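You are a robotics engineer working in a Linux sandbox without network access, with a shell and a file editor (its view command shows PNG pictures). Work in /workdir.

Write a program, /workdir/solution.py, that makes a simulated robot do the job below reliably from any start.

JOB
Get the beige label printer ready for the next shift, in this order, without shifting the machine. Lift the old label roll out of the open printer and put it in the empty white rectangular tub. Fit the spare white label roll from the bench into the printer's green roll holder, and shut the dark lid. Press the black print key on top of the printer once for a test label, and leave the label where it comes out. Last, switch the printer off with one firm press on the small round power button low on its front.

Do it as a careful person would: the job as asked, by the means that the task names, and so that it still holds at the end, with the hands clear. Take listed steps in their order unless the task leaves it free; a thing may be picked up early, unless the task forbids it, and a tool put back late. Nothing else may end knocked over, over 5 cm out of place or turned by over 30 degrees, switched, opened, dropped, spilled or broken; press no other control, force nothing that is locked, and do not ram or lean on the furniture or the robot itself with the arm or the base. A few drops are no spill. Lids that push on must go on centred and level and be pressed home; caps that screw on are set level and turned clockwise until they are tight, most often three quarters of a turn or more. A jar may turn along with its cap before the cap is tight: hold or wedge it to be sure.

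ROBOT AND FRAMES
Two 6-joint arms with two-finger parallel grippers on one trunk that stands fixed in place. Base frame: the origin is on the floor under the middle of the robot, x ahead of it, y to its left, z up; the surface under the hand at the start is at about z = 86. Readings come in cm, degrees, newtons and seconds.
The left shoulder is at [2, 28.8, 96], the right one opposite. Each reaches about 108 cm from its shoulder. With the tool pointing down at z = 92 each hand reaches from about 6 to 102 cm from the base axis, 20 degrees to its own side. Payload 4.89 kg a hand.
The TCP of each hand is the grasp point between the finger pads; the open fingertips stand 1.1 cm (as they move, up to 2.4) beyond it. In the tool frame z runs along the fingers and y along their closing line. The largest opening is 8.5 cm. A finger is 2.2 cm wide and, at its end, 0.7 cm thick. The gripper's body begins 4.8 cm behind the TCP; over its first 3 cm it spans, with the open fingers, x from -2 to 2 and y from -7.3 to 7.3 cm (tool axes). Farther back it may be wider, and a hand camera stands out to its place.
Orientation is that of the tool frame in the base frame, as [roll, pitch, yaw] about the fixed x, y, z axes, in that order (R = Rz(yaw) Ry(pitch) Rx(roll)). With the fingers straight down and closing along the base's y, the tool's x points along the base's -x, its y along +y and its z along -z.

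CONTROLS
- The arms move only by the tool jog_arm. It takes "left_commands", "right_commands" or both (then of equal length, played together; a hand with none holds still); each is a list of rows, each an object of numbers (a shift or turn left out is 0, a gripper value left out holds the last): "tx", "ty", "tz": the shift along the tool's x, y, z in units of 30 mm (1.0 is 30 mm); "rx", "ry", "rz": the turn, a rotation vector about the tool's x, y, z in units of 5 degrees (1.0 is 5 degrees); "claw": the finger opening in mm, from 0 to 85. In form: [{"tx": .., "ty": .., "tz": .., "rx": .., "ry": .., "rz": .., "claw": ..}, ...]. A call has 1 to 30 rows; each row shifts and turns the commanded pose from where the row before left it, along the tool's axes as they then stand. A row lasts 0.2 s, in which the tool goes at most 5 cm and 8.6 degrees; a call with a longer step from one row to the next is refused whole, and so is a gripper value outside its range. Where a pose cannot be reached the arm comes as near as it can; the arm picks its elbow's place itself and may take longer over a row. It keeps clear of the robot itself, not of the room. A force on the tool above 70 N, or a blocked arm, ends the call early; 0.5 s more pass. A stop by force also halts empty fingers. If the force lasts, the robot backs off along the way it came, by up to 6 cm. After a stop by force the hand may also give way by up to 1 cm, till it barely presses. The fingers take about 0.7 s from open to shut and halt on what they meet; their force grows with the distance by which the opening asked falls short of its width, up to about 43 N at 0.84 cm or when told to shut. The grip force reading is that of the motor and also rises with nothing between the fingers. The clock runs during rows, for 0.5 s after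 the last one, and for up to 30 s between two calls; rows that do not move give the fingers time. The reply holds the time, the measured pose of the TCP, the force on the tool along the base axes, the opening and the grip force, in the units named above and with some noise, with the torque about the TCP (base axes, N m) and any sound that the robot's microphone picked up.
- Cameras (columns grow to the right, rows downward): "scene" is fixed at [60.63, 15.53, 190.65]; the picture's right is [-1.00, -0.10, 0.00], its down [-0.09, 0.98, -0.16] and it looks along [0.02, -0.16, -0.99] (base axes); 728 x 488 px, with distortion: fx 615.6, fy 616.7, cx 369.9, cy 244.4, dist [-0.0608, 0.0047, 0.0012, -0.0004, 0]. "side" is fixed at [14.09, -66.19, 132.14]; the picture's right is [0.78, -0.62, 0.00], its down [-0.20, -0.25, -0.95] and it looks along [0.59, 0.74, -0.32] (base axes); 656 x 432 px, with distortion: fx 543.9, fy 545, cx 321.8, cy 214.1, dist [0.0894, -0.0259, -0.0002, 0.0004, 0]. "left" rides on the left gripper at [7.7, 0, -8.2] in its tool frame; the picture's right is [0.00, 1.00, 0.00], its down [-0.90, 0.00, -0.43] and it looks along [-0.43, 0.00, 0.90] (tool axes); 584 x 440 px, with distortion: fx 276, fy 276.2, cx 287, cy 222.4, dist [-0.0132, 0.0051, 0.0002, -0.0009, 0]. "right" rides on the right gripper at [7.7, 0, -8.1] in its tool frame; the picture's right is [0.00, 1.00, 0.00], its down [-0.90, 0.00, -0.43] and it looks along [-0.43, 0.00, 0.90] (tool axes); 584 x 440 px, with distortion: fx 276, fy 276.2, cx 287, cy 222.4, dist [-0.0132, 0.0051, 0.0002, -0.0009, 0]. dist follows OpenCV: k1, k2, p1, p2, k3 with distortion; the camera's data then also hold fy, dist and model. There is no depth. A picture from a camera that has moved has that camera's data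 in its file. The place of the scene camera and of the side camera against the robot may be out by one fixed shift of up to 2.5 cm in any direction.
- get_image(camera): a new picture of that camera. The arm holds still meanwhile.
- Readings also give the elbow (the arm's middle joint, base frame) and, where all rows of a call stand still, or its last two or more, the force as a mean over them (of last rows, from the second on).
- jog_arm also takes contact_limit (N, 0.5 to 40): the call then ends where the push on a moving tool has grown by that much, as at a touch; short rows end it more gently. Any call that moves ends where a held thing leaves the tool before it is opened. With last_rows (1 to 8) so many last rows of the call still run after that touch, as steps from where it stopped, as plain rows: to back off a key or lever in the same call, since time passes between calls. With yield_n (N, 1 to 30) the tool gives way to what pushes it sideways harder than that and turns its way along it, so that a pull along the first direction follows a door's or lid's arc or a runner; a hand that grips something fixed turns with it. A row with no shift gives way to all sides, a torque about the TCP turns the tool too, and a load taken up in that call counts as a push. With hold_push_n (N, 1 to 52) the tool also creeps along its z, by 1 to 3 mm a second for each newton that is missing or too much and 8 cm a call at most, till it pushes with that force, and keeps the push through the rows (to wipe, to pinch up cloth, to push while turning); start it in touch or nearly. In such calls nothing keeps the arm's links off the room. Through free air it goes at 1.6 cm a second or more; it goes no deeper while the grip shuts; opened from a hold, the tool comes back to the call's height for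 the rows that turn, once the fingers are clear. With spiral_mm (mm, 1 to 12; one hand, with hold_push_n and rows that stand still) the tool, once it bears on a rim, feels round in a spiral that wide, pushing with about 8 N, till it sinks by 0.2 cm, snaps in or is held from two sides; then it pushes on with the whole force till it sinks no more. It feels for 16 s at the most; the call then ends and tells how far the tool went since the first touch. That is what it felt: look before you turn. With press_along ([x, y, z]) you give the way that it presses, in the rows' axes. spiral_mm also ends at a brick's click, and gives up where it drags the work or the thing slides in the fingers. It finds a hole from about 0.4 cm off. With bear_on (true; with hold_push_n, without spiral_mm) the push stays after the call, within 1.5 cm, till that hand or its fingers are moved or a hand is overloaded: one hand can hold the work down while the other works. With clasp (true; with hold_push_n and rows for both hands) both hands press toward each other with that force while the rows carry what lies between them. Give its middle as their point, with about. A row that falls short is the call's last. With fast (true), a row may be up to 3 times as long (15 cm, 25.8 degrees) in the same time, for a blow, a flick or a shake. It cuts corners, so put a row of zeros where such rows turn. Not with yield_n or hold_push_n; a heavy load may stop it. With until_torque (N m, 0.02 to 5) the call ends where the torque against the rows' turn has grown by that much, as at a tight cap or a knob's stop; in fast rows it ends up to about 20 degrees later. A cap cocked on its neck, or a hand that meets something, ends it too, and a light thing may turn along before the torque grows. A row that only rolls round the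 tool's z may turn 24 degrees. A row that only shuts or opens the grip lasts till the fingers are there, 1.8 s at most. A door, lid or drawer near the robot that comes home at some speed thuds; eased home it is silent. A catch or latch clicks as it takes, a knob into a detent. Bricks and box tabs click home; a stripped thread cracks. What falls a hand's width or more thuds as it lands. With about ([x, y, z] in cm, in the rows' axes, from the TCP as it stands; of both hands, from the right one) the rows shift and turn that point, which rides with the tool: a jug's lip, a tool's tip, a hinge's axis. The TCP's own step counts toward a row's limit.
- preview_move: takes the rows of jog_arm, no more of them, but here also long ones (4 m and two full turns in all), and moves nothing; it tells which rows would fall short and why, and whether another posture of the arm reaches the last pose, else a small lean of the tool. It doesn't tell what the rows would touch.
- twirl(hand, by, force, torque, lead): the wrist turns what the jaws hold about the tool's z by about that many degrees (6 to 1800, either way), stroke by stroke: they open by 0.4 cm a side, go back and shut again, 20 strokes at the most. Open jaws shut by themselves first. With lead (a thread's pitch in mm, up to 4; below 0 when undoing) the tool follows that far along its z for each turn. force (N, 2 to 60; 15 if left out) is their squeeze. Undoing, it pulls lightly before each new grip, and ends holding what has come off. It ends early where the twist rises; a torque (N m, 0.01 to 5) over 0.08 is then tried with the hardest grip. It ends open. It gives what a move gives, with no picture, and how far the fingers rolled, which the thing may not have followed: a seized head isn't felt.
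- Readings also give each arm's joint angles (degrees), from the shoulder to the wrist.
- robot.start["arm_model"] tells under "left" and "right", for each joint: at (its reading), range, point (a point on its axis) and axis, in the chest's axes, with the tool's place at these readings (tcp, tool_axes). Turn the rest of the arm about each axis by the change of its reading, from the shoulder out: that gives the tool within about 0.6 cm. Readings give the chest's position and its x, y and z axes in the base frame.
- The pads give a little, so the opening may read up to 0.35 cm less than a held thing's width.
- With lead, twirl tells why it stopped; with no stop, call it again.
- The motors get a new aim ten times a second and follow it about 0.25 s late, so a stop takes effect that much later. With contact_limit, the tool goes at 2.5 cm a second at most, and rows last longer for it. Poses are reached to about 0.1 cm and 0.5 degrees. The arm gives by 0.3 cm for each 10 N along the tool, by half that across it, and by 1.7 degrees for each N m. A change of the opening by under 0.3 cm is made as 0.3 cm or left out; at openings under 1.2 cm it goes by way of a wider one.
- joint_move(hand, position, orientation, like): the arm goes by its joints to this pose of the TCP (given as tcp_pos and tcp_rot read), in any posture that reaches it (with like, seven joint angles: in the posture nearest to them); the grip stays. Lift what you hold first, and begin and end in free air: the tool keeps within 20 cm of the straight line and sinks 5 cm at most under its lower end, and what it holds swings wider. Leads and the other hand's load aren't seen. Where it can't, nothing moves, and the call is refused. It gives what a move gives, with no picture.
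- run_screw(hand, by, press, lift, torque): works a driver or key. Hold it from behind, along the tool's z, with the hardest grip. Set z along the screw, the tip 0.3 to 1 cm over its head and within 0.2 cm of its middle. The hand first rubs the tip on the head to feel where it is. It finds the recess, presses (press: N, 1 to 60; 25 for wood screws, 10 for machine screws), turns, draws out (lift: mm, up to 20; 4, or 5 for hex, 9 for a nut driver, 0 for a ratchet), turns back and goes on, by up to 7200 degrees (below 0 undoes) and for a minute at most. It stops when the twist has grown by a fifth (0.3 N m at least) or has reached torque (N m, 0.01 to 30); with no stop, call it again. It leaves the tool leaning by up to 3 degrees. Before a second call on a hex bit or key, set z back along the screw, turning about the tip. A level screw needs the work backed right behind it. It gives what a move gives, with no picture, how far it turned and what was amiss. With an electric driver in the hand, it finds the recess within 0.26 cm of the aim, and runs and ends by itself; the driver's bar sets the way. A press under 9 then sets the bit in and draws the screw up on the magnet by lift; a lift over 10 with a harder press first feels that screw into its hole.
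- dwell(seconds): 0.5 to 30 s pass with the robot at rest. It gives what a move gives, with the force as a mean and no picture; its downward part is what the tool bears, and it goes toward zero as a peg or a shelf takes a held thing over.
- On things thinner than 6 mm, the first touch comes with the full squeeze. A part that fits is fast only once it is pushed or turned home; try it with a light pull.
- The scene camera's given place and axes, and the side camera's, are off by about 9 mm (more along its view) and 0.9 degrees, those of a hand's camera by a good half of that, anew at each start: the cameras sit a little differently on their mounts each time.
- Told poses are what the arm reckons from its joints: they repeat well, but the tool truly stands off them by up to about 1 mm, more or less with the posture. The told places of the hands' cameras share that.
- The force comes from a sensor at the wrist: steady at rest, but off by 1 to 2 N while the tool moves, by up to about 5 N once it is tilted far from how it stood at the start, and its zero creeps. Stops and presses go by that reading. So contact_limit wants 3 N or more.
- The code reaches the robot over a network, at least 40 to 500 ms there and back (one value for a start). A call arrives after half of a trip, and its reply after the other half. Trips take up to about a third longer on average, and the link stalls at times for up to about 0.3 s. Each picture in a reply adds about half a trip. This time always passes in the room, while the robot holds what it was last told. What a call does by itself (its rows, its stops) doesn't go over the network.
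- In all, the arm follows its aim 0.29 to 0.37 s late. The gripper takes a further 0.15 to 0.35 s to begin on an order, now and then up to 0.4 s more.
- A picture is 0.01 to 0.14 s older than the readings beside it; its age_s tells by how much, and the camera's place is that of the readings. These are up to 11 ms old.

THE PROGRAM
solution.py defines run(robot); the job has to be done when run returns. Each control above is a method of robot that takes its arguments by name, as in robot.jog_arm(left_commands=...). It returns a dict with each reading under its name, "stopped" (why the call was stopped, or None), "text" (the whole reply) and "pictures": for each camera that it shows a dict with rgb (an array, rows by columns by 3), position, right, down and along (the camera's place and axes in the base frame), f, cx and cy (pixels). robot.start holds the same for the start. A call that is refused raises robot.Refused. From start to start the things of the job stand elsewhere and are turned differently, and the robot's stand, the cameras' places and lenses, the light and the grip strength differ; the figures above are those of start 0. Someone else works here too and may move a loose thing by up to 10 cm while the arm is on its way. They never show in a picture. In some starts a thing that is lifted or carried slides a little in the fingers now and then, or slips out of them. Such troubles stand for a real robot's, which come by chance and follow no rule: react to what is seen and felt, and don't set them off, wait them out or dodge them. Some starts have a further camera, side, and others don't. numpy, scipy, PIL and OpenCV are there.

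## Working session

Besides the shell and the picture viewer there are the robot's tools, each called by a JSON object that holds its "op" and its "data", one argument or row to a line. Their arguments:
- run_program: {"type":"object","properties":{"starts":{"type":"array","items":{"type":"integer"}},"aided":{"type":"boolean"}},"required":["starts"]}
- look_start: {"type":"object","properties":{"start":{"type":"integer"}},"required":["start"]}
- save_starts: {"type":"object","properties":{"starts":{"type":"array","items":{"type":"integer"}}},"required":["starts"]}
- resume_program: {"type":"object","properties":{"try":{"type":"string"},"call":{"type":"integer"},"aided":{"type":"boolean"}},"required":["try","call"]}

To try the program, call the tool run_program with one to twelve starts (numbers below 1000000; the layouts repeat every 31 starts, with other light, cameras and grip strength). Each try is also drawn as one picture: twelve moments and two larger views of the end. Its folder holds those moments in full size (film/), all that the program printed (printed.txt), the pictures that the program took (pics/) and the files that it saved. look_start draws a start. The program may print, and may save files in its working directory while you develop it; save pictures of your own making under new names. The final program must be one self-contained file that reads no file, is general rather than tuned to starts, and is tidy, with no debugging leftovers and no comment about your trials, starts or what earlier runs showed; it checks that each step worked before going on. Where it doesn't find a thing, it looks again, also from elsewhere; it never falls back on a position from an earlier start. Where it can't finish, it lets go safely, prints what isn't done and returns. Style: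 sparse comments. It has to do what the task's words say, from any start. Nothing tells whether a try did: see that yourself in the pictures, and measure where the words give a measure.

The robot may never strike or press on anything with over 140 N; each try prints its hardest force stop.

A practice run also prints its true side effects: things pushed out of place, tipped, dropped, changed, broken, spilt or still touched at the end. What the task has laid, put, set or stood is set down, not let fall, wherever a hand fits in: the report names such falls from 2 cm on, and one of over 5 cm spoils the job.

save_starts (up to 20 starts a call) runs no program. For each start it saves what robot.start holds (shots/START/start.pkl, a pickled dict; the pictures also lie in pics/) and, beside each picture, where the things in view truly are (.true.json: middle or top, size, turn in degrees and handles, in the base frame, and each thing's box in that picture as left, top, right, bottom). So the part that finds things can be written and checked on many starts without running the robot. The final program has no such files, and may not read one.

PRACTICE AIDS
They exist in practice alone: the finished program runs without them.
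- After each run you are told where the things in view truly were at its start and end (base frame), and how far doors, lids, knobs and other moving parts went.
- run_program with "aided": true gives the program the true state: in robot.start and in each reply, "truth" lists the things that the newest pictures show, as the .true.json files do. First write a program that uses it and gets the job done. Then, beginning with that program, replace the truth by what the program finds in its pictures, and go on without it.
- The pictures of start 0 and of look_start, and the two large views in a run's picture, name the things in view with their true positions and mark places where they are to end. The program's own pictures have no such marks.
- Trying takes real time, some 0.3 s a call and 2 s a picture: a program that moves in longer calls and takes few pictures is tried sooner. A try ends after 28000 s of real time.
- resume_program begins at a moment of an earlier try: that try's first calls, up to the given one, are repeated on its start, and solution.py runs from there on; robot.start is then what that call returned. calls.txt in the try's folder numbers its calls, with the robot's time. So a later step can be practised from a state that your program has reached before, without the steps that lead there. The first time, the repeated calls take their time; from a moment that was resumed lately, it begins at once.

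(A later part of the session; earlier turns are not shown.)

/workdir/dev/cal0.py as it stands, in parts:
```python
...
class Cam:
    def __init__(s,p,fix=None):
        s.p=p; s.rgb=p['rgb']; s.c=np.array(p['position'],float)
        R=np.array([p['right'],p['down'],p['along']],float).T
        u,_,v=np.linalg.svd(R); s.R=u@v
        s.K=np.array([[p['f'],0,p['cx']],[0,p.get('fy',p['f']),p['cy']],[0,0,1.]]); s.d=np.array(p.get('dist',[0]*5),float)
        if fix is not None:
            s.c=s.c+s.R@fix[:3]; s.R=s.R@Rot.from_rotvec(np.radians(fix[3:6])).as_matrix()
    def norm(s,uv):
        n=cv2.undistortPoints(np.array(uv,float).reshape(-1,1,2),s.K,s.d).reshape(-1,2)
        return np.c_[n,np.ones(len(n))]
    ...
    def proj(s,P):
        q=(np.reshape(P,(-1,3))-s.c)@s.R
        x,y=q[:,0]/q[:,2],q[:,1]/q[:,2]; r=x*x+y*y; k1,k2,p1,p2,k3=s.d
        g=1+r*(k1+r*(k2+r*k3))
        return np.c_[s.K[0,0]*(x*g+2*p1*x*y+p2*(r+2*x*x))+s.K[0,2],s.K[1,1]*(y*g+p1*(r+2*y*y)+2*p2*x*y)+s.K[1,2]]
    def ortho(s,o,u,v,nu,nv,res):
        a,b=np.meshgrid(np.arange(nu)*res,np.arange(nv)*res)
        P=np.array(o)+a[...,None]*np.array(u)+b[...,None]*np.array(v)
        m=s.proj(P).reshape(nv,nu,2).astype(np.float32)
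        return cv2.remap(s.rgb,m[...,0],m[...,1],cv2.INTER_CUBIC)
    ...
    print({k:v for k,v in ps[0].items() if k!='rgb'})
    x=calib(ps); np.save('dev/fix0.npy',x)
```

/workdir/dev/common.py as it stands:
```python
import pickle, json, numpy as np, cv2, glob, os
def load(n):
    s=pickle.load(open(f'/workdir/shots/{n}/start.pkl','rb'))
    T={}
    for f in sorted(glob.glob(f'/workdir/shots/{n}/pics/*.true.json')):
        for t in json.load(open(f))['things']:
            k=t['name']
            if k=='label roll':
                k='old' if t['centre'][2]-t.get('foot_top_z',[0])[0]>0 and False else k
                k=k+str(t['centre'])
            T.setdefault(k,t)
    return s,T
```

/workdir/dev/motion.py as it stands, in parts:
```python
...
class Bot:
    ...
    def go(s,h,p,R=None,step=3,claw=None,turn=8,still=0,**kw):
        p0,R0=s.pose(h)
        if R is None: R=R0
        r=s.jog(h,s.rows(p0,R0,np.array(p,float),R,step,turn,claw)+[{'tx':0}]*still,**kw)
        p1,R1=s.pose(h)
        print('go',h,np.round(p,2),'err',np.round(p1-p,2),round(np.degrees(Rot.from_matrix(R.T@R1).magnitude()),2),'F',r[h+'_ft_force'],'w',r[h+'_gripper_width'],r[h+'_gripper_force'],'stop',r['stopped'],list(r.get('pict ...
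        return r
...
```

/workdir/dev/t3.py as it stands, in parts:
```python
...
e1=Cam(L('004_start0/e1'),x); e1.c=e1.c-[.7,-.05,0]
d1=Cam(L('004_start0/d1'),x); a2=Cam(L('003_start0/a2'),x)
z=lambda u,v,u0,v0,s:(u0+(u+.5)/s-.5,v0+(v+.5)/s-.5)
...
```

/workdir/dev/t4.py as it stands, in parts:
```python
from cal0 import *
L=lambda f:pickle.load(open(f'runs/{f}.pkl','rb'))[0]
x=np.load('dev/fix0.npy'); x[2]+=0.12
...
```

View /workdir/view/m.jpg

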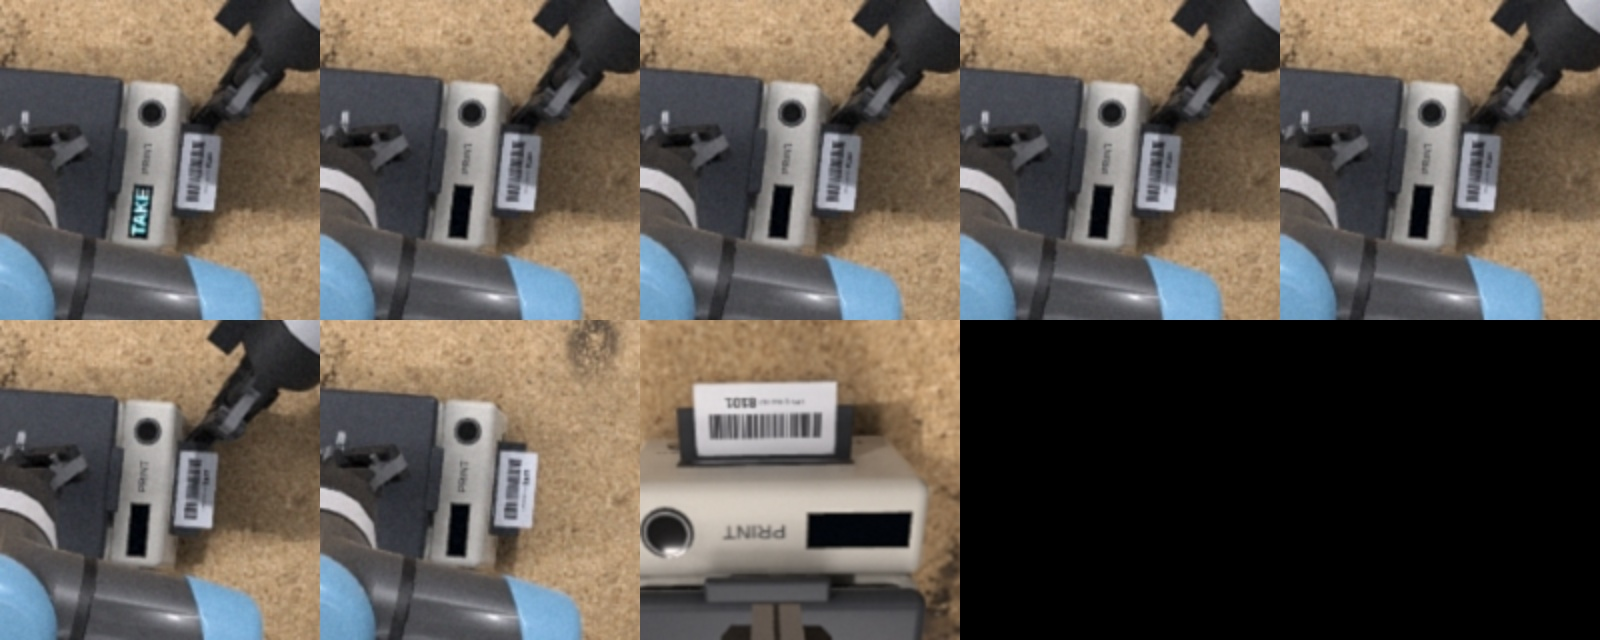

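```bash
cd /workdir; cat > dev/t6.py <<'E'
from cal0 import *
from common import load
L=lambda f:pickle.load(open(f'runs/{f}.pkl','rb'))[0]
x=np.load('dev/fix0.npy'); x[2]+=0.12
def edge(prof,a0,res):
    g=np.gradient(cv2.GaussianBlur(prof.astype(np.float32)[None],(0,0),1)[0]); out=[]
    for i in range(2,len(g)-2):
        if abs(g[i])>6 and abs(g[i])>=abs(g[i-1]) and abs(g[i])>abs(g[i+1]): out.append((round(a0+i*res,2),int(g[i])))
    return out
for z in (94.5,94.7):
  print('z',z)
  for f in ('003_start0/a1','003_start0/a2','004_start0/d0','004_start0/c1','004_start0/c2'):
    c=Cam(L(f),x); im=c.ortho([70,2,z],[0,1,0],[1,0,0],800,500,.02)[...,0]
    k=int((75.5-70)/.02); e=edge(im[k-4:k+5].mean(0),2,.02); e2=edge(im[:,195:205].mean(1),70,.02); e3=edge(im[:,480+4:490].mean(1),70,.02)
    e1=edge(im[k+31:k+34].mean(0),2,.02)
    print(f[-2:],'key y',[a for a in e if 4.5<a[0]<7.5],'x',[a for a in e2 if 74<a[0]<77],'disp y',[a for a in e1 if 11<a[0]<16.1],'x',[a for a in e3 if 74<a[0]<77])
# colours
for n in range(0,40,2):
    s,T=load(n); o=''
    for cam in ('scene','left','right'):
        c=Cam(s['pictures'][cam]); im=np.log(cv2.GaussianBlur(c.rgb.astype(np.float32),(0,0),1)+8)
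        def col(P):
            uv=c.proj(P).round().astype(int); uv=uv[(uv>=0).all(1)&(uv[:,0]<im.shape[1])&(uv[:,1]<im.shape[0])]
            v=im[uv[:,1],uv[:,0]]; return np.median(np.c_[v[:,0]-v[:,2],v[:,1]-(v[:,0]+v[:,2])/2,np.exp(v[:,1])/255],0).round(2)
        g=np.array([(a,b,86) for a in range(48,70) for b in range(-30,15)])
        r=[t for t in T.values() if t['name']=='label roll' and t['centre'][2]<90][0]['centre']
        o+=f"{cam[0]} {col(g)} {col(np.array(r)+[(a,b,3) for a in(-1,0,1) for b in(-1,0,1)])} | "
    print(n,o)
E
python3 dev/t6.py
```

```text
z 94.5
a1 key y [(4.74, -21), (4.86, 15), (5.02, -15), (6.68, 16), (6.82, -14), (6.98, 22)] x [(74.42, -23), (74.6, 16), (74.72, -15), (76.36, 16), (76.5, -7), (76.66, 17)] disp y [(11.66, -27), (15.9, 27)] x [(74.72, -21), (76.34, 20)]
a2 key y [(4.68, -25), (4.78, 17), (4.92, -18), (6.64, 18), (6.8, -20), (6.92, 26)] x [(74.32, -30), (74.46, 20), (74.6, -19), (76.28, 18), (76.42, -17), (76.54, 27)] disp y [(11.66, -35), (15.98, 30)] x [(74.62, -28), (76.24, 29)]
d0 key y [(4.7, -26), (4.8, 17), (4.94, -19), (6.66, 19), (6.8, -19), (6.96, 22)] x [(74.36, -27), (74.5, 18), (74.64, -18), (76.32, 20), (76.46, -19), (76.58, 26)] disp y [(11.66, -37), (15.98, 30)] x [(74.66, -29), (76.28, 29)]
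c1 key y [(4.86, -19), (5.02, 10), (5.16, -13), (6.74, 10), (6.88, -8), (7.04, 19)] x [(74.6, -21), (74.76, 12), (74.94, -12), (76.1, 16), (76.66, -14), (76.86, 9)] disp y [(11.74, -22), (12.02, 17), (12.3, -19), (12.56, 22), (12.86, -19), (13.04, 15), (13.3, -6), (13.74, -21), (13.94, 15), (14.64, -22), (14.86, 13), (14.96, 10), (15.42, -14), (15.58, -10), (15.94, 20)] x [(74.9, -13), (76.5, 11)]
c2 key y [(4.62, -14), (4.9, -9), (6.46, 9), (6.64, -8), (6.82, 15)] x [(74.6, -16), (74.82, 6), (75.02, -7), (76.52, 10), (76.8, 13)] disp y [(11.52, -25), (11.86, 17), (12.12, -19), (12.38, 21), (12.66, -20), (12.82, 20), (13.56, -23), (13.74, 17), (14.46, -22), (14.64, 16), (15.36, -17), (15.76, 26)] x [(74.92, -21), (76.5, 19)]
z 94.7
a1 key y [(4.78, -21), (4.92, 14), (5.06, -15), (6.72, 18), (6.84, -14), (7.0, 22)] x [(74.38, -23), (74.54, 15), (74.68, -16), (76.32, 17), (76.46, -7), (76.6, 18)] disp y [(11.64, -27), (15.84, 27)] x [(74.68, -22), (76.28, 22)]
a2 key y [(4.74, -25), (4.86, 17), (4.98, -19), (6.68, 18), (6.82, -20), (6.96, 26)] x [(74.32, -31), (74.46, 19), (74.58, -20), (76.26, 19), (76.4, -18), (76.52, 28)] disp y [(11.64, -34), (15.9, 31)] x [(74.62, -30), (76.22, 31)]
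d0 key y [(4.76, -27), (4.88, 17), (5.0, -18), (6.7, 19), (6.84, -19), (6.98, 23)] x [(74.32, -29), (74.48, 19), (74.6, -18), (76.28, 20), (76.42, -19), (76.54, 27)] disp y [(11.64, -36), (15.88, 29)] x [(74.64, -32), (76.24, 31)]
c1 key y [(4.84, -19), (4.98, 11), (5.14, -13), (6.74, 11), (6.88, -7), (7.02, 18)] x [(74.52, -20), (74.68, 12), (74.84, -12), (76.0, 16), (76.56, -14), (76.74, 9)] disp y [(11.66, -25), (11.98, 6), (12.24, -9), (12.46, 6), (12.54, 7), (12.8, -11), (12.98, 8), (13.7, -11), (13.9, 6), (14.0, 6), (14.52, -9), (14.94, 7), (15.26, -7), (15.36, -7), (15.8, 20)] x [(74.82, -20), (76.4, 16)]
c2 key y [(4.7, -14), (4.98, -11), (6.58, 11), (6.74, -9), (6.92, 16)] x [(74.52, -17), (74.7, 7), (74.88, -9), (76.44, 10), (76.72, 13)] disp y [(11.58, -23), (11.9, 7), (12.12, -8), (12.4, 9), (12.7, -7), (12.8, 7), (13.54, -10), (13.9, 7), (14.42, -8), (14.88, 6), (15.2, -7), (15.3, -6), (15.78, 25)] x [(74.84, -22), (76.38, 20)]
0 s [0.4  0.03 0.64] [-0.02 -0.01  0.93] | l [0.47 0.04 0.67] [0.08 0.   0.96] | r [0.39 0.05 0.74] [0.   0.   1.03] | 
2 s [0.29 0.06 0.68] [-0.12  0.02  0.97] | l [0.36 0.05 0.7 ] [-0.03  0.01  0.99] | r [0.27 0.07 0.8 ] [-0.01  0.    1.03] | 
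4 s [0.32 0.06 0.63] [-0.11  0.01  0.89] | l [0.36 0.05 0.69] [-0.04  0.01  1.02] | r [0.43 0.06 0.55] [-0.01  0.01  0.78] | 
6 s [0.44 0.05 0.67] [0.01 0.   0.98] | l [0.39 0.06 0.7 ] [0.04 0.02 0.99] | r [0.42 0.05 0.61] [-0.01  0.    0.89] | 
8 s [0.41 0.06 0.67] [-0.03  0.01  0.79] | l [0.43 0.04 0.68] [ 0.01 -0.    0.96] | r [0.44 0.05 0.58] [-0.01  0.01  0.78] | 
10 s [0.45 0.05 0.64] [0.1  0.02 0.88] | l [0.46 0.04 0.58] [ 0.02 -0.01  0.89] | r [0.41 0.05 0.6 ] [-0.03 -0.    0.92] | 
12 s [0.41 0.04 0.66] [-0.02 -0.    0.95] | l [0.36 0.05 0.67] [-0.04  0.02  1.01] | r [0.38 0.04 0.64] [-0.05 -0.01  0.95] | 
14 s [0.42 0.07 0.67] [0.02 0.03 0.97] | l [0.47 0.06 0.69] [0.03 0.01 1.01] | r [0.5  0.04 0.62] [ 0.06 -0.01  0.87] | 
16 s [0.34 0.05 0.66] [-0.08 -0.    0.92] | l [0.48 0.05 0.61] [ 0.05 -0.    0.88] | r [0.43 0.05 0.66] [-0.   -0.    0.94] | 
18 s [0.36 0.05 0.62] [-0.07  0.    0.9 ] | l [0.37 0.05 0.55] [-0.05 -0.    0.78] | r [0.35 0.05 0.68] [-0.05  0.01  1.  ] | 
20 s [0.47 0.03 0.58] [ 0.04 -0.02  0.86] | l [0.39 0.04 0.62] [-0.04 -0.01  0.89] | r [0.41 0.04 0.57] [-0.03 -0.01  0.83] | 
22 s [0.43 0.05 0.65] [0.06 0.01 0.81] | l [0.44 0.03 0.66] [-0.   -0.02  0.93] | r [0.47 0.05 0.62] [0.03 0.   0.9 ] | 
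24 s [0.42 0.05 0.57] [-0.03 -0.    0.83] | l [0.43 0.05 0.61] [-0.01 -0.    0.89] | r [0.45 0.05 0.63] [ 0.01 -0.    0.9 ] | 
26 s [0.47 0.04 0.67] [0.1  0.   0.93] | l [0.47 0.06 0.67] [0.03 0.01 0.95] | r [0.43 0.05 0.63] [-0.01 -0.    0.92] | 
28 s [0.36 0.05 0.6 ] [-0.07  0.    0.87] | l [0.35 0.04 0.62] [-0.08 -0.    0.91] | r [0.37 0.05 0.61] [-0.07  0.    0.91] | 
30 s [0.34 0.07 0.63] [-0.08  0.02  0.9 ] | l [0.41 0.05 0.64] [-0.02  0.    0.92] | r [0.41 0.06 0.62] [-0.02  0.01  0.93] | 
32 s [0.49 0.04 0.51] [ 0.04 -0.01  0.57] | l [0.48 0.05 0.57] [ 0.03 -0.    0.65] | r [0.45 0.06 0.67] [-0.    0.01  0.8 ] | 
34 s [0.38 0.06 0.58] [-0.06  0.01  0.82] | l [0.41 0.05 0.55] [-0.02  0.    0.81] | r [0.45 0.07 0.65] [0.01 0.02 0.94] | 
36 s [0.42 0.05 0.74] [0.   0.   1.03] | l [0.47 0.04 0.61] [ 0.03 -0.01  0.9 ] | r [0.48 0.05 0.62] [ 0.04 -0.    0.89] | 
38 s [0.47 0.06 0.58] [0.02 0.   0.82] | l [0.39 0.07 0.64] [-0.05  0.01  0.93] | r [0.45 0.06 0.54] [-0.    0.    0.78] | 
```

```bash
cd /workdir; mkdir -p src; cat > src/a_head.py <<'E'
"""Change a label printer's roll, shut its lid, print a test label and switch it off.

Lengths are in cm, angles in degrees, forces in N. The printer's frame lies on the bench
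under the middle of the roll holder, with x toward the back of the machine and z up.
"""
import itertools
from collections import namedtuple

import cv2
import numpy as np
from scipy.ndimage import map_coordinates
from scipy.optimize import least_squares, minimize
from scipy.spatial.transform import Rotation

ROLL_RADIUS, ROLL_WIDTH, LABEL_WIDTH = 3.6, 6.2, 5.8
TUB_RIM, TUB_BASE, TUB_HEIGHT, TUB_FLOOR = (4.75, 6.25), (4.45, 5.95), 4.0, 0.3

HOLDER = np.array([0.0, 0.0, 4.4])
PRINT_KEY = np.array([-9.2, -4.0, 8.85])
POWER_KEY = np.array([-11.25, -4.0, 2.5])
DISPLAY = np.array([-9.2, 3.9, 8.6])
SHELF = np.array([-12.3, 0.0, 5.3])
HINGE = np.array([8.0, 0.0, 9.0])
LID_LENGTH, LID_THICKNESS = 15.2, 1.2

CAMERA = np.array([7.7, 0.0, -8.2])
UP = np.array([0.0, 0.0, 1.0])

Found = namedtuple("Found", "pose score")


def turn(axes, degrees):
    return Rotation.from_euler(axes, degrees, degrees=True).as_matrix()


def wrap(angle, period):
    return (angle + period / 2) % period - period / 2


def place(pose, points):
    """Points of a thing at pose (x, y, z, yaw, ...) in the base frame."""
    return np.asarray(points, float) @ turn("z", pose[3]).T + pose[:3]


def rectangle(centre, half_x, half_y):
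    corners = np.array([(-1, -1, 0), (1, -1, 0), (1, 1, 0), (-1, 1, 0)])
    return np.asarray(centre) + corners * (half_x, half_y, 0)


def circle(centre, radius, count=24):
    angles = np.linspace(0, 2 * np.pi, count, endpoint=False)
    return np.asarray(centre) + radius * np.c_[np.cos(angles), np.sin(angles), np.zeros(count)]


E
cat > src/b_vision.py <<'E'
# ---------------------------------------------------------------- pictures

class Camera:
    """A picture's geometry. `fix` shifts and turns the told mount along its own axes."""

    def __init__(self, picture, fix=None):
        self.origin = np.array(picture["position"], float)
        axes = np.array([picture["right"], picture["down"], picture["along"]], float).T
        self.axes = Rotation.from_matrix(axes).as_matrix()
        if fix is not None:
            self.origin = self.origin + self.axes @ fix[:3]
            self.axes = self.axes @ Rotation.from_rotvec(fix[3:6], degrees=True).as_matrix()
        self.focal = np.array([picture["f"], picture.get("fy", picture["f"])], float)
        self.centre = np.array([picture["cx"], picture["cy"]], float)
        self.dist = np.array(picture.get("dist", np.zeros(5)), float)

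    def _distort(self, xy):
        k1, k2, p1, p2, k3 = self.dist
        x, y = xy[..., 0], xy[..., 1]
        r = np.minimum(x * x + y * y, 4.0)
        gain = 1 + r * (k1 + r * (k2 + r * k3))
        return np.stack([x * gain + 2 * p1 * x * y + p2 * (r + 2 * x * x),
                         y * gain + 2 * p2 * x * y + p1 * (r + 2 * y * y)], -1)

    def project(self, points):
        local = (np.asarray(points, float) - self.origin) @ self.axes
        xy = local[..., :2] / np.maximum(local[..., 2:], 0.01)
        return self._distort(np.clip(xy, -3, 3)) * self.focal + self.centre

    def on_plane(self, pixels, z):
        seen = (np.asarray(pixels, float) - self.centre) / self.focal
        xy = seen
        for _ in range(4):
            xy = xy + seen - self._distort(xy)
        rays = np.c_[xy, np.ones(len(xy))] @ self.axes.T
        return self.origin + rays * ((z - self.origin[2]) / rays[:, 2:])

    def scale(self, point):
        """Pixels to the cm at a point."""
        return self.focal[0] / max((point - self.origin) @ self.axes[:, 2], 3.0)


def colour_terms(rgb):
    red, green, blue = np.log(cv2.GaussianBlur(rgb.astype(np.float32), (0, 0), 0.7) + 8).transpose(2, 0, 1)
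    return red, green, blue, red - blue, green - (red + blue) / 2


def bench_colour(rgb):
    """Warmth and green tinge of the wooden bench, which take out a camera's colour cast."""
    _, green, _, warmth, tinge = colour_terms(rgb)
    wood = (warmth > np.percentile(warmth, 80) - 0.17) & (green > np.median(green) - 0.4)
    return np.median(warmth[wood]), np.median(tinge[wood])


class View(Camera):
    """A picture with its colour maps and a mask of the pixels that show the room."""

    def __init__(self, picture, wood, fix=None):
        super().__init__(picture, fix)
        self.rgb = picture["rgb"]
        red, green, blue, warmth, tinge = colour_terms(self.rgb)
        lit = np.clip((green - np.percentile(green, 75) + 1.3) / 0.4, 0, 1)
        white = np.clip(1.25 - np.abs(warmth - wood[0] + 0.42) / 0.3, 0, 1) * lit
        self.maps = {"white": white,
                     "paper": (white + blue / 0.7) / 2,
                     "yellow": np.clip((tinge - wood[1] - 0.02) / 0.09, 0, 1) * lit,
                     "dark": -red / 1.2,
                     "cyan": np.clip(green - red - 0.15, 0, 0.5) * 2}
        self.free = np.ones(white.shape, np.uint8)
        self._blurred = {}

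    def hide(self, points):
        hull = cv2.convexHull(self.project(points).round().astype(np.int32))
        cv2.fillConvexPoly(self.free, hull, 0)

    def shows(self, pixels):
        return map_coordinates(self.free, [pixels[..., 1], pixels[..., 0]], order=0) > 0

    def read(self, name, pixels, blur=0.0):
        key = name, round(blur * 2) / 2
        if key not in self._blurred:
            self._blurred[key] = cv2.GaussianBlur(self.maps[name], (0, 0), key[1]) if key[1] else self.maps[name]
        return map_coordinates(self._blurred[key], [pixels[..., 1], pixels[..., 0]], order=1, mode="nearest")

    def patch(self, name, pose, centre, half_x, half_y, pitch=0.1):
        """A level rectangle of a thing, seen square on."""
        x, y = np.meshgrid(np.arange(-half_x, half_x, pitch), np.arange(-half_y, half_y, pitch), indexing="ij")
        return self.read(name, self.project(place(pose, np.stack([x, y, 0 * x], -1) + centre)))


def calibrate(pictures, bench_z):
    """The hand camera's mounting error and the bench's height, from the bench's grain in several views."""
    sift = cv2.SIFT_create(1500, contrastThreshold=0.015)
    features = []
    for picture in pictures:
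        grey = cv2.cvtColor(picture["rgb"][:int(picture["cy"]) + 15], cv2.COLOR_RGB2GRAY)
        points, descriptors = sift.detectAndCompute(grey, None)
        features.append((np.array([p.pt for p in points]) - 0.25, descriptors))
    told = [Camera(picture) for picture in pictures]
    pairs = []
    for i, j in itertools.combinations(range(len(pictures)), 2):
        if min(len(features[i][0]), len(features[j][0])) < 20:
            continue
        matches = [a for a, b in cv2.BFMatcher().knnMatch(features[i][1], features[j][1], k=2)
                   if a.distance < 0.8 * b.distance]
        if len(matches) < 12:
            continue
        first = features[i][0][[m.queryIdx for m in matches]]
        second = features[j][0][[m.trainIdx for m in matches]]
        near = np.linalg.norm(told[i].on_plane(first, bench_z) - told[j].on_plane(second, bench_z), axis=1) < 4
        if near.sum() >= 12:
            keep = np.flatnonzero(near)[::max(1, near.sum() // 120)]
            pairs.append((i, j, first[keep], second[keep]))
    if len(pairs) < len(pictures):
        return None

    def misses(x):
        cameras = [Camera(picture, x) for picture in pictures]
        return np.concatenate([(cameras[j].project(cameras[i].on_plane(a, x[6])) - b).ravel()
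                               for i, j, a, b in pairs])

    solution = np.r_[np.zeros(6), bench_z]
    for tolerance in (5.0, 1.5, 0.6):
        solution = least_squares(misses, solution, loss="cauchy", f_scale=tolerance).x
    return solution if np.median(np.abs(misses(solution))) < 1.0 else None


# ---------------------------------------------------------------- outlines of the things
# An outline is a list of (colour map, pixels, outward normals); the map is high on the inner side.

def border(name, pixels, count):
    hull = cv2.convexHull(pixels.astype(np.float32))[:, 0].astype(float)
    sides = np.roll(hull, -1, axis=0) - hull
    lengths = np.linalg.norm(sides, axis=1) + 1e-9
    ends = np.cumsum(lengths)
    along = (np.arange(count) + 0.5) / count * ends[-1]
    i = np.searchsorted(ends, along)
    tangents = sides[i] / lengths[i, None]
    points = hull[i] + tangents * (along - ends[i] + lengths[i])[:, None]
    return name, points, np.c_[tangents[:, 1], -tangents[:, 0]]


def curve(name, pixels, inside):
    tangents = np.gradient(pixels, axis=0)
    normals = np.c_[tangents[:, 1], -tangents[:, 0]] / (np.linalg.norm(tangents, axis=1)[:, None] + 1e-9)
    return name, pixels, normals * np.sign(np.sum(normals * (pixels - inside)))


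def printer_outline(view, pose):
    shelf = border("dark", view.project(place(pose, rectangle(SHELF, 1.2, 3.75))), 24)
    return [border("dark", view.project(place(pose, circle(PRINT_KEY - 0.15 * UP, 1.11))), 32),
            border("dark", view.project(place(pose, rectangle(DISPLAY, 0.8, 2.1))), 48), shelf]


def tub_outline(view, pose):
    corners = np.r_[rectangle(TUB_HEIGHT * UP, *TUB_RIM), rectangle(0 * UP, *TUB_BASE)]
    return [border("white", view.project(place(pose, corners)), 120)]


def roll_axis(pose):
    """Pose is (x, y, z, yaw, lean): at no yaw and lean the axis is y, at a lean of 90 it is upright."""
    return turn("xz", [pose[4], pose[3]])[:, 1]


def roll_points(pose, along, angles, toward=UP):
    axis = roll_axis(pose)
    first = toward - (toward @ axis) * axis + 1e-6 * turn("z", pose[3])[:, 0]
    first /= np.linalg.norm(first)
    ring = np.outer(np.cos(angles), first) + np.outer(np.sin(angles), np.cross(axis, first))
    return pose[:3] + np.multiply.outer(along, axis) + ROLL_RADIUS * ring


def roll_outline(view, pose):
    axis, eye = roll_axis(pose), view.origin - pose[:3]
    offset = eye @ axis
    distance = np.linalg.norm(eye - offset * axis)
    edges, half = [], LABEL_WIDTH / 2
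    if distance > 1.5 * ROLL_RADIUS:
        limit = np.arccos(ROLL_RADIUS / distance)
        middle = view.project(roll_points(pose, 0.0, [0.0], eye))
        for side in (-1, 1):
            arc = roll_points(pose, side * half, np.linspace(-0.8, 0.8, 24) * limit, eye)
            line = roll_points(pose, np.linspace(-0.9, 0.9, 18) * half, [side * limit], eye)
            edges += [curve("paper", view.project(arc), middle), curve("paper", view.project(line), middle)]
    if abs(offset) - half > 0.45 * np.linalg.norm(eye):
        face = roll_points(pose, np.sign(offset) * ROLL_WIDTH / 2, np.linspace(0, 2 * np.pi, 24), eye)
        edges.append(border("yellow", view.project(face), 48))
    return edges


def contrasts(view, outline, pose, reach):
    """For each edge, the contrast across it at its samples; nan where the picture does not show them."""
    span = max(reach * view.scale(pose[:3]), 1.0)
    result = []
    for name, pixels, normals in outline(view, pose):
        across = pixels + np.multiply.outer([-span, span], normals)
        inner, outer = view.read(name, across, (span - 1) / 2)
        result.append(np.where(view.shows(across).all(0), np.minimum(inner - outer, 1.0), np.nan))
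    return result


def fit(view, outline, pose, steps, reaches=(0.8, 0.35, 0.12)):
    """Slides an outline onto the picture along the rows of `steps` (changes of pose worth about 1 cm)."""
    pose, steps = np.array(pose, float), np.asarray(steps, float)

    def cost(x, start, reach):
        values = np.concatenate(contrasts(view, outline, start + x @ steps, reach) + [[np.nan]])
        shown = np.isfinite(values)
        return -values[shown].sum() / max(shown.sum(), 0.35 * len(values))

    for reach in reaches:
        simplex = np.r_[np.zeros((1, len(steps))), reach * np.eye(len(steps))]
        best = minimize(cost, simplex[0], (pose, reach), "Nelder-Mead",
                        options={"initial_simplex": simplex, "xatol": reach / 12, "fatol": 1.0})
        pose = pose + best.x @ steps
    return Found(pose, -best.fun)


def share_shown(view, outline, pose):
    return np.isfinite(np.concatenate(contrasts(view, outline, pose, 0.3) + [[np.nan]])).mean()


def plan_peaks(view, name, z, patterns, count):
    """Best places (x, y, yaw) of patterns of weighted rectangles in a plan of the bench at height z."""
    pitch = 0.3
    x, y = np.meshgrid(np.arange(25, 115, pitch), np.arange(-70, 60, pitch), indexing="ij")
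    pixels = view.project(np.stack([x, y, np.full_like(x, z)], -1))
    shown = view.shows(pixels)
    plan = view.read(name, pixels).astype(np.float32)
    plan[~shown] = np.median(plan[shown]) if shown.any() else 0
    best, yaws = np.full(plan.shape, -np.inf, np.float32), np.zeros(plan.shape)
    u, v = np.mgrid[-34:35, -34:35] * pitch
    for yaw, parts in patterns:
        c, s = np.cos(np.radians(yaw)), np.sin(np.radians(yaw))
        kernel = np.zeros(u.shape, np.float32)
        for weight, (mid_x, mid_y), (half_x, half_y) in parts:
            part = (np.abs(c * u + s * v - mid_x) < half_x) & (np.abs(c * v - s * u - mid_y) < half_y)
            kernel += weight * part / part.sum()
        response = cv2.filter2D(plan, -1, kernel)
        yaws[response > best] = yaw
        best = np.maximum(best, response)
    peaks = (best == cv2.dilate(best, np.ones((13, 13), np.uint8))) & shown
    order = np.argsort(-best[peaks])[:count]
    return np.c_[x[peaks], y[peaks], yaws[peaks]][order]


def on_bench(yaw_step):
    return np.diag([1.0, 1.0, 0.0, yaw_step])[[0, 1, 3]]


def find_printer(view, bench_z):
    key, display, panel = (0, -4), (0, 3.9), (0, 0)
    parts = [(1, key, (0.8, 0.8)), (-1, key, (1.8, 1.9)), (1, display, (0.8, 2.1)),
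             (-1, display, (1.8, 2.5)), (0.5, (0, -4), (0.8, 0.8)), (-0.5, panel, (1.6, 1.5))]
    patterns = [(yaw, parts) for yaw in range(-60, 61, 8)]
    found = []
    for x, y, yaw in plan_peaks(view, "dark", bench_z + DISPLAY[2], patterns, 8):
        pose = np.r_[place(np.array([x, y, bench_z, yaw]), [-DISPLAY[0], 0, 0]), yaw]
        steps = on_bench(10.0)
        steps[2, :2] = np.radians(10.0) * turn("z", yaw)[:2, 1] * -DISPLAY[0]
        pose = fit(view, printer_outline, pose, steps, (0.45, 0.25, 0.1)).pose
        key, display = contrasts(view, printer_outline, pose, 0.2)[:2]
        if np.isfinite(np.r_[key, display]).all():
            found.append(Found(pose, min(np.percentile(key, 35), np.percentile(display, 35))))
    return sorted(found, key=lambda f: -f.score)


def find_tub(view, bench_z):
    parts = [(2, (0, 0), TUB_RIM), (-2, (0, 0), np.add(TUB_RIM, 2.5))]
    patterns = [(yaw, parts) for yaw in range(0, 180, 12)]
    found = []
    for x, y, yaw in plan_peaks(view, "white", bench_z + TUB_HEIGHT * 0.6, patterns, 5):
        starts = [fit(view, tub_outline, [x, y, bench_z, yaw + extra], on_bench(9.0), (1.2,))
                  for extra in (0, 45, 90, 135)]
        best = fit(view, tub_outline, max(starts, key=lambda f: f.score).pose, on_bench(9.0), (0.5, 0.2))
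        if share_shown(view, tub_outline, best.pose) > 0.7:
            found.append(best)
    return sorted(found, key=lambda f: -f.score)


def find_rolls(view, bench_z):
    steps = np.c_[on_bench(15.0), np.zeros(3)]
    patterns = [(0, [(2, (0, 0), (2.6, 2.6)), (-2, (0, 0), (5.0, 5.0))])]
    found = []
    for name, z, lean, yaws in (("white", ROLL_RADIUS, 0, range(0, 180, 30)), ("yellow", ROLL_WIDTH / 2, 90, [0])):
        for x, y, _ in plan_peaks(view, name, bench_z + z + 2, patterns, 7 if lean == 0 else 3):
            starts = [fit(view, roll_outline, [x, y, bench_z + z, yaw, lean], steps, (1.0,)) for yaw in yaws]
            best = fit(view, roll_outline, max(starts, key=lambda f: f.score).pose, steps, (0.4, 0.12))
            if share_shown(view, roll_outline, best.pose) > 0.7:
                found.append(best)
    return sorted(found, key=lambda f: -f.score)


E
cat > dev/ev1.py <<'E'
import sys,time; sys.path.insert(0,'dev')
from common import load
exec(open('src/a_head.py').read()+open('src/b_vision.py').read())
np.set_printoptions(suppress=True,precision=1,linewidth=200)
for n in map(int,sys.argv[1:]):
    s,T=load(n); p=s['pictures']['scene']; t0=time.time()
    w=bench_colour(p['rgb']); v=View(p,w); o=f'{n} {w[0]:.2f} '
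    pr=np.array(T['label printer']['centre'])+[2.5,0,0]; tub=T['sorting tub']
    roll=[t for t in T.values() if t['name']=='label roll' and t['centre'][2]<90][0]['centre']
    for fn,c,yaw,per in ((find_printer,pr,0,360),(find_tub,tub['top'],tub['yaw'],180),(find_rolls,roll,0,180)):
        F=fn(v,86.)
        good=[f for f in F if np.hypot(*(f.pose[:2]-c[:2]))<4.5]; bad=[f for f in F if np.hypot(*(f.pose[:2]-c[:2]))>=4.5]
        o+='| '+(f"{good[0].pose[:2]-c[:2]} {wrap(good[0].pose[3]-yaw,per):.0f} s{good[0].score:.2f}" if good else 'MISS')+(f" bad {bad[0].score:.2f} {bad[0].pose[:2].round()}" if bad else '')
    print(o,f'{time.time()-t0:.1f}s',flush=True)
E
python3 dev/ev1.py $(seq 0 19) > /tmp/o1 & python3 dev/ev1.py $(seq 20 39) > /tmp/o2; wait; cat /tmp/o1 /tmp/o2
```

```text
0 0.42 | [ 1. -1.] -0 s0.42 bad 0.03 [ 35. -37.]| [ 1.5 -1.4] 0 s0.43 bad 0.28 [95. 10.]| [ 0.9 -0.8] 0 s0.60 bad 0.26 [77.  6.] 3.1s
1 0.48 | [-1.4 -0.8] -0 s0.46 bad 0.07 [83. 27.]| [-1.1 -1.3] -0 s0.40 bad 0.31 [108. -35.]| [-1.5 -0.4] 0 s0.59 bad 0.47 [78. 15.] 3.0s
2 0.30 | [-0.3 -0.2] -1 s0.39 bad 0.07 [88. 22.]| [-0.3  0.1] -1 s0.41 bad 0.45 [28. 21.]| [-0.2  0.2] -0 s0.61 bad 0.34 [75.  7.] 3.1s
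3 0.47 | [-0.3 -1.4] -1 s0.56 bad 0.02 [113.  -7.]| [-0.2 -1.8] -0 s0.45 bad 0.35 [25. -4.]| [-0.3 -0.9] 0 s0.64 bad 0.24 [ 72. -39.] 3.3s
4 0.34 | [ 0.2 -0.3] 0 s0.57 bad 0.06 [91. 13.]| [ 0.9 -1.4] 1 s0.43 bad 0.31 [40. 45.]| [-0.1  0. ] 0 s0.53 bad 0.39 [ 78. -10.] 3.1s
5 0.46 | [2.9 0.7] 0 s0.59 bad 0.01 [ 38. -18.]| [3.6 0.4] 0 s0.43 bad 0.36 [30. -7.]| [2.7 1.1] 1 s0.61 bad 0.35 [86. 38.] 3.0s
6 0.45 | [0.9 0.3] -1 s0.49 bad 0.12 [36. -0.]| [ 1.3 -0.1] -0 s0.46 bad 0.39 [25. -7.]| [0.7 0.9] 1 s0.55 bad 0.38 [72.  2.] 2.9s
7 0.35 | [ 2.  -0.5] -1 s0.57 bad 0.09 [89.  4.]| [ 1.7 -0.9] -0 s0.41 bad 0.24 [30.  2.]| [2.1 0.1] -0 s0.51 bad 0.32 [ 98. -48.] 3.2s
8 0.42 | [ 1.3 -0.2] -0 s0.51 bad 0.06 [83. 22.]| [ 1.9 -0.9] -0 s0.40 bad 0.55 [25. 12.]| [1.1 0.1] -0 s0.61 bad 0.34 [24.  7.] 3.2s
9 0.43 | [-0.9 -1.3] 1 s0.49 bad 0.07 [123. -15.]| [-0.4 -2.7] 2 s0.36 bad 0.34 [26. -1.]| [-1.4 -1.2] 2 s0.55 bad 0.21 [106. -30.] 3.2s
10 0.46 | [-1.2  1.8] -1 s0.51 bad 0.07 [85. 24.]| [-1.   1.8] -0 s0.48 bad 0.23 [55. 42.]| [-1.2  2.8] 1 s0.52 bad 0.35 [75.  9.] 3.1s
11 0.38 | [-0.4 -1. ] -1 s0.42 bad 0.16 [80.  8.]| [-0.5 -0.3] -1 s0.44 bad 0.48 [24. 22.]| [-0.3 -0.5] -1 s0.57 bad 0.40 [68. -7.] 3.1s
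12 0.43 | [1.2 0.2] -0 s0.45 bad 0.01 [ 46. -20.]| [ 1.3 -0.7] 0 s0.42 bad 0.37 [ 31. -27.]| [1.1 0.3] -0 s0.53 bad 0.28 [77. 12.] 3.2s
13 0.45 | [ 3.6 -0.1] -0 s0.08 bad 0.03 [101. -46.]| [ 0.3 -0.5] -1 s0.43 bad 0.26 [ 97. -57.]| [0.2 1. ] -1 s0.52 bad 0.34 [76. 12.] 3.2s
14 0.43 | [1.  1.1] -0 s0.55 bad 0.07 [89. 29.]| [ 1.8 -0.2] 0 s0.39 bad 0.43 [ 29. -37.]| [0.7 1.6] 1 s0.57 bad 0.39 [ 64. -30.] 2.9s
15 0.50 | [1.3 0.9] -1 s0.60 bad 0.08 [89. 29.]| [1.  0.1] -0 s0.48 bad 0.37 [39. 46.]| [1.2 1.7] -0 s0.61 bad 0.42 [42. 44.] 3.3s
16 0.35 | [-0.7  0.3] -1 s0.56 bad 0.06 [91.  8.]| [-0.4  0.3] -0 s0.40 bad 0.37 [27.  6.]| [-0.9  1.1] -1 s0.55 bad 0.45 [84. 11.] 3.1s
17 0.40 | [0.9 0.6] 0 s0.53 bad 0.02 [ 44. -21.]| [1.7 0. ] 1 s0.45 bad 0.35 [79. 40.]| [0.6 0.7] 1 s0.57 bad 0.28 [ 26. -23.] 3.1s
18 0.37 | [-1.  -0.4] -0 s0.54 bad 0.08 [43.  4.]| [-0.7 -0.8] 0 s0.40 bad 0.33 [27. -8.]| [-1.1  0.1] 0 s0.61 bad 0.34 [ 63. -15.] 3.0s
19 0.40 | [0.9 1.5] -0 s0.64 bad 0.10 [89. 25.]| [1.3 0.9] -0 s0.34 bad 0.43 [27. 16.]| [0.6 2.3] 2 s0.57 bad 0.42 [77.  8.] 3.1s
20 0.48 | [-0.  -0.5] -1 s0.52 bad 0.07 [39.  4.]| [ 0.7 -0.8] 0 s0.50 bad 0.33 [26. 19.]| [-0.2  0.1] 0 s0.57 bad 0.46 [80.  5.] 3.1s
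21 0.43 | [1.2 0.7] -0 s0.59 bad 0.06 [84. 29.]| [0.9 1. ] -0 s0.45 bad 0.35 [27. 16.]| [1.1 1.2] 1 s0.46 bad 0.46 [63. -4.] 3.4s
22 0.45 | [1.5 1.5] -1 s0.64 bad 0.06 [85. 24.]| [1.6 1.1] -0 s0.41 bad 0.41 [28. 17.]| [1.5 2.2] -0 s0.61 bad 0.40 [27. 12.] 3.2s
23 0.46 | [ 1.2 -0.9] -1 s0.53 bad 0.01 [ 35. -17.]| [ 1.2 -1.2] -1 s0.42 bad 0.29 [29. -6.]| [ 1.2 -0.3] 0 s0.54 bad 0.34 [ 60. -14.] 3.0s
24 0.43 | [ 0.6 -0.1] -0 s0.52 bad 0.04 [54. 50.]| [ 1.5 -0.8] 0 s0.42 bad 0.27 [56. 46.]| [0.3 0.4] 2 s0.52 bad 0.36 [77. 12.] 3.0s
25 0.46 | [-2.4  2.1] 2 s0.48 bad 0.01 [ 43. -13.]| [-0.5  1.7] 2 s0.39 bad 0.33 [89. 17.]| [-3.   1.7] 1 s0.57 bad 0.27 [ 95. -45.] 3.1s
26 0.48 | [1.4 0.8] -1 s0.66 bad 0.07 [45. -7.]| [1.4 0.4] -0 s0.39 bad 0.47 [ 29. -19.]| [1.3 1.5] -0 s0.61 bad 0.42 [ 63. -34.] 3.0s
27 0.44 | [ 0.5 -0.2] -1 s0.58 bad 0.09 [87. 23.]| [ 0.7 -0.7] -0 s0.42 bad 0.34 [29. 19.]| [0.4 0.5] -1 s0.55 bad 0.37 [41. 38.] 2.9s
28 0.38 | [1.1 0.6] 0 s0.52 bad 0.02 [ 34. -30.]| [ 1.3 -0.3] 0 s0.39 bad 0.33 [115. -36.]| [1.  0.9] 0 s0.55 bad 0.41 [86. 11.] 3.0s
29 0.44 | [0.9 1.2] -1 s0.49 bad 0.07 [84. 24.]| [0.6 0.4] -1 s0.41 bad 0.29 [91. 13.]| [0.8 1.8] 0 s0.54 bad 0.34 [72.  8.] 3.1s
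30 0.36 | [-0.2  0.7] -1 s0.41 bad 0.04 [101. -50.]| [0.1 0.8] -1 s0.47 bad 0.33 [90. 13.]| [-0.2  1.6] -1 s0.48 bad 0.35 [ 98. -58.] 3.2s
31 0.48 | [ 0.7 -0.5] -2 s0.46 bad 0.05 [101. -51.]| [ 0.5 -1.3] -0 s0.41 bad 0.33 [29. -8.]| [0.8 0.3] 0 s0.56 bad 0.27 [ 94. -48.] 3.1s
32 0.51 | MISS bad 0.16 [124. -22.]| [ 1.3 -0.6] 1 s0.41 bad 0.18 [115. -35.]| [0.7 1. ] 3 s0.49 bad 0.25 [ 60. -13.] 3.3s
33 0.44 | [2.2 0.7] -1 s0.57 bad 0.04 [94.  9.]| [2.3 0.5] -0 s0.43 bad 0.45 [ 29. -24.]| [2.  1.4] -2 s0.52 bad 0.44 [ 67. -18.] 3.2s
34 0.39 | [1.2 0. ] 0 s0.49 bad 0.05 [ 99. -57.]| [ 2.4 -1.9] -0 s0.38 bad 0.31 [77.  3.]| [0.7 0.7] 2 s0.47 bad 0.33 [ 26. -36.] 3.1s
35 0.48 | [0.5 0.1] -2 s0.43 bad 0.06 [ 46. -23.]| [0.5 0.1] -1 s0.46 bad 0.28 [ 97. -55.]| [0.7 0.6] -0 s0.41 bad 0.42 [77. 12.] 3.0s
36 0.44 | [1.  0.3] -0 s0.64 bad 0.06 [87.  8.]| [1.4 0.7] 0 s0.45 bad 0.32 [28. 22.]| [0.9 0.6] 0 s0.62 bad 0.45 [81. 11.] 3.0s
37 0.44 | [ 0.3 -2.5] -1 s0.42 bad 0.00 [123.   7.]| [ 0.7 -2.8] -1 s0.43 bad 0.30 [88.  6.]| [ 0.4 -2.4] -0 s0.65 bad 0.43 [ 63. -25.] 3.0s
38 0.48 | [1.3 0.6] -1 s0.57 bad 0.04 [56. 27.]| [1.8 0.6] -1 s0.47 bad 0.40 [29. 27.]| [1.3 1.2] 0 s0.55 bad 0.26 [77.  7.] 3.2s
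39 0.46 | [-0.6  1.2] -0 s0.45 bad 0.04 [117. -21.]| [0.3 1. ] 0 s0.39 bad 0.40 [25. 11.]| [-0.7  1.5] -1 s0.60 bad 0.35 [70.  8.] 3.2s
```

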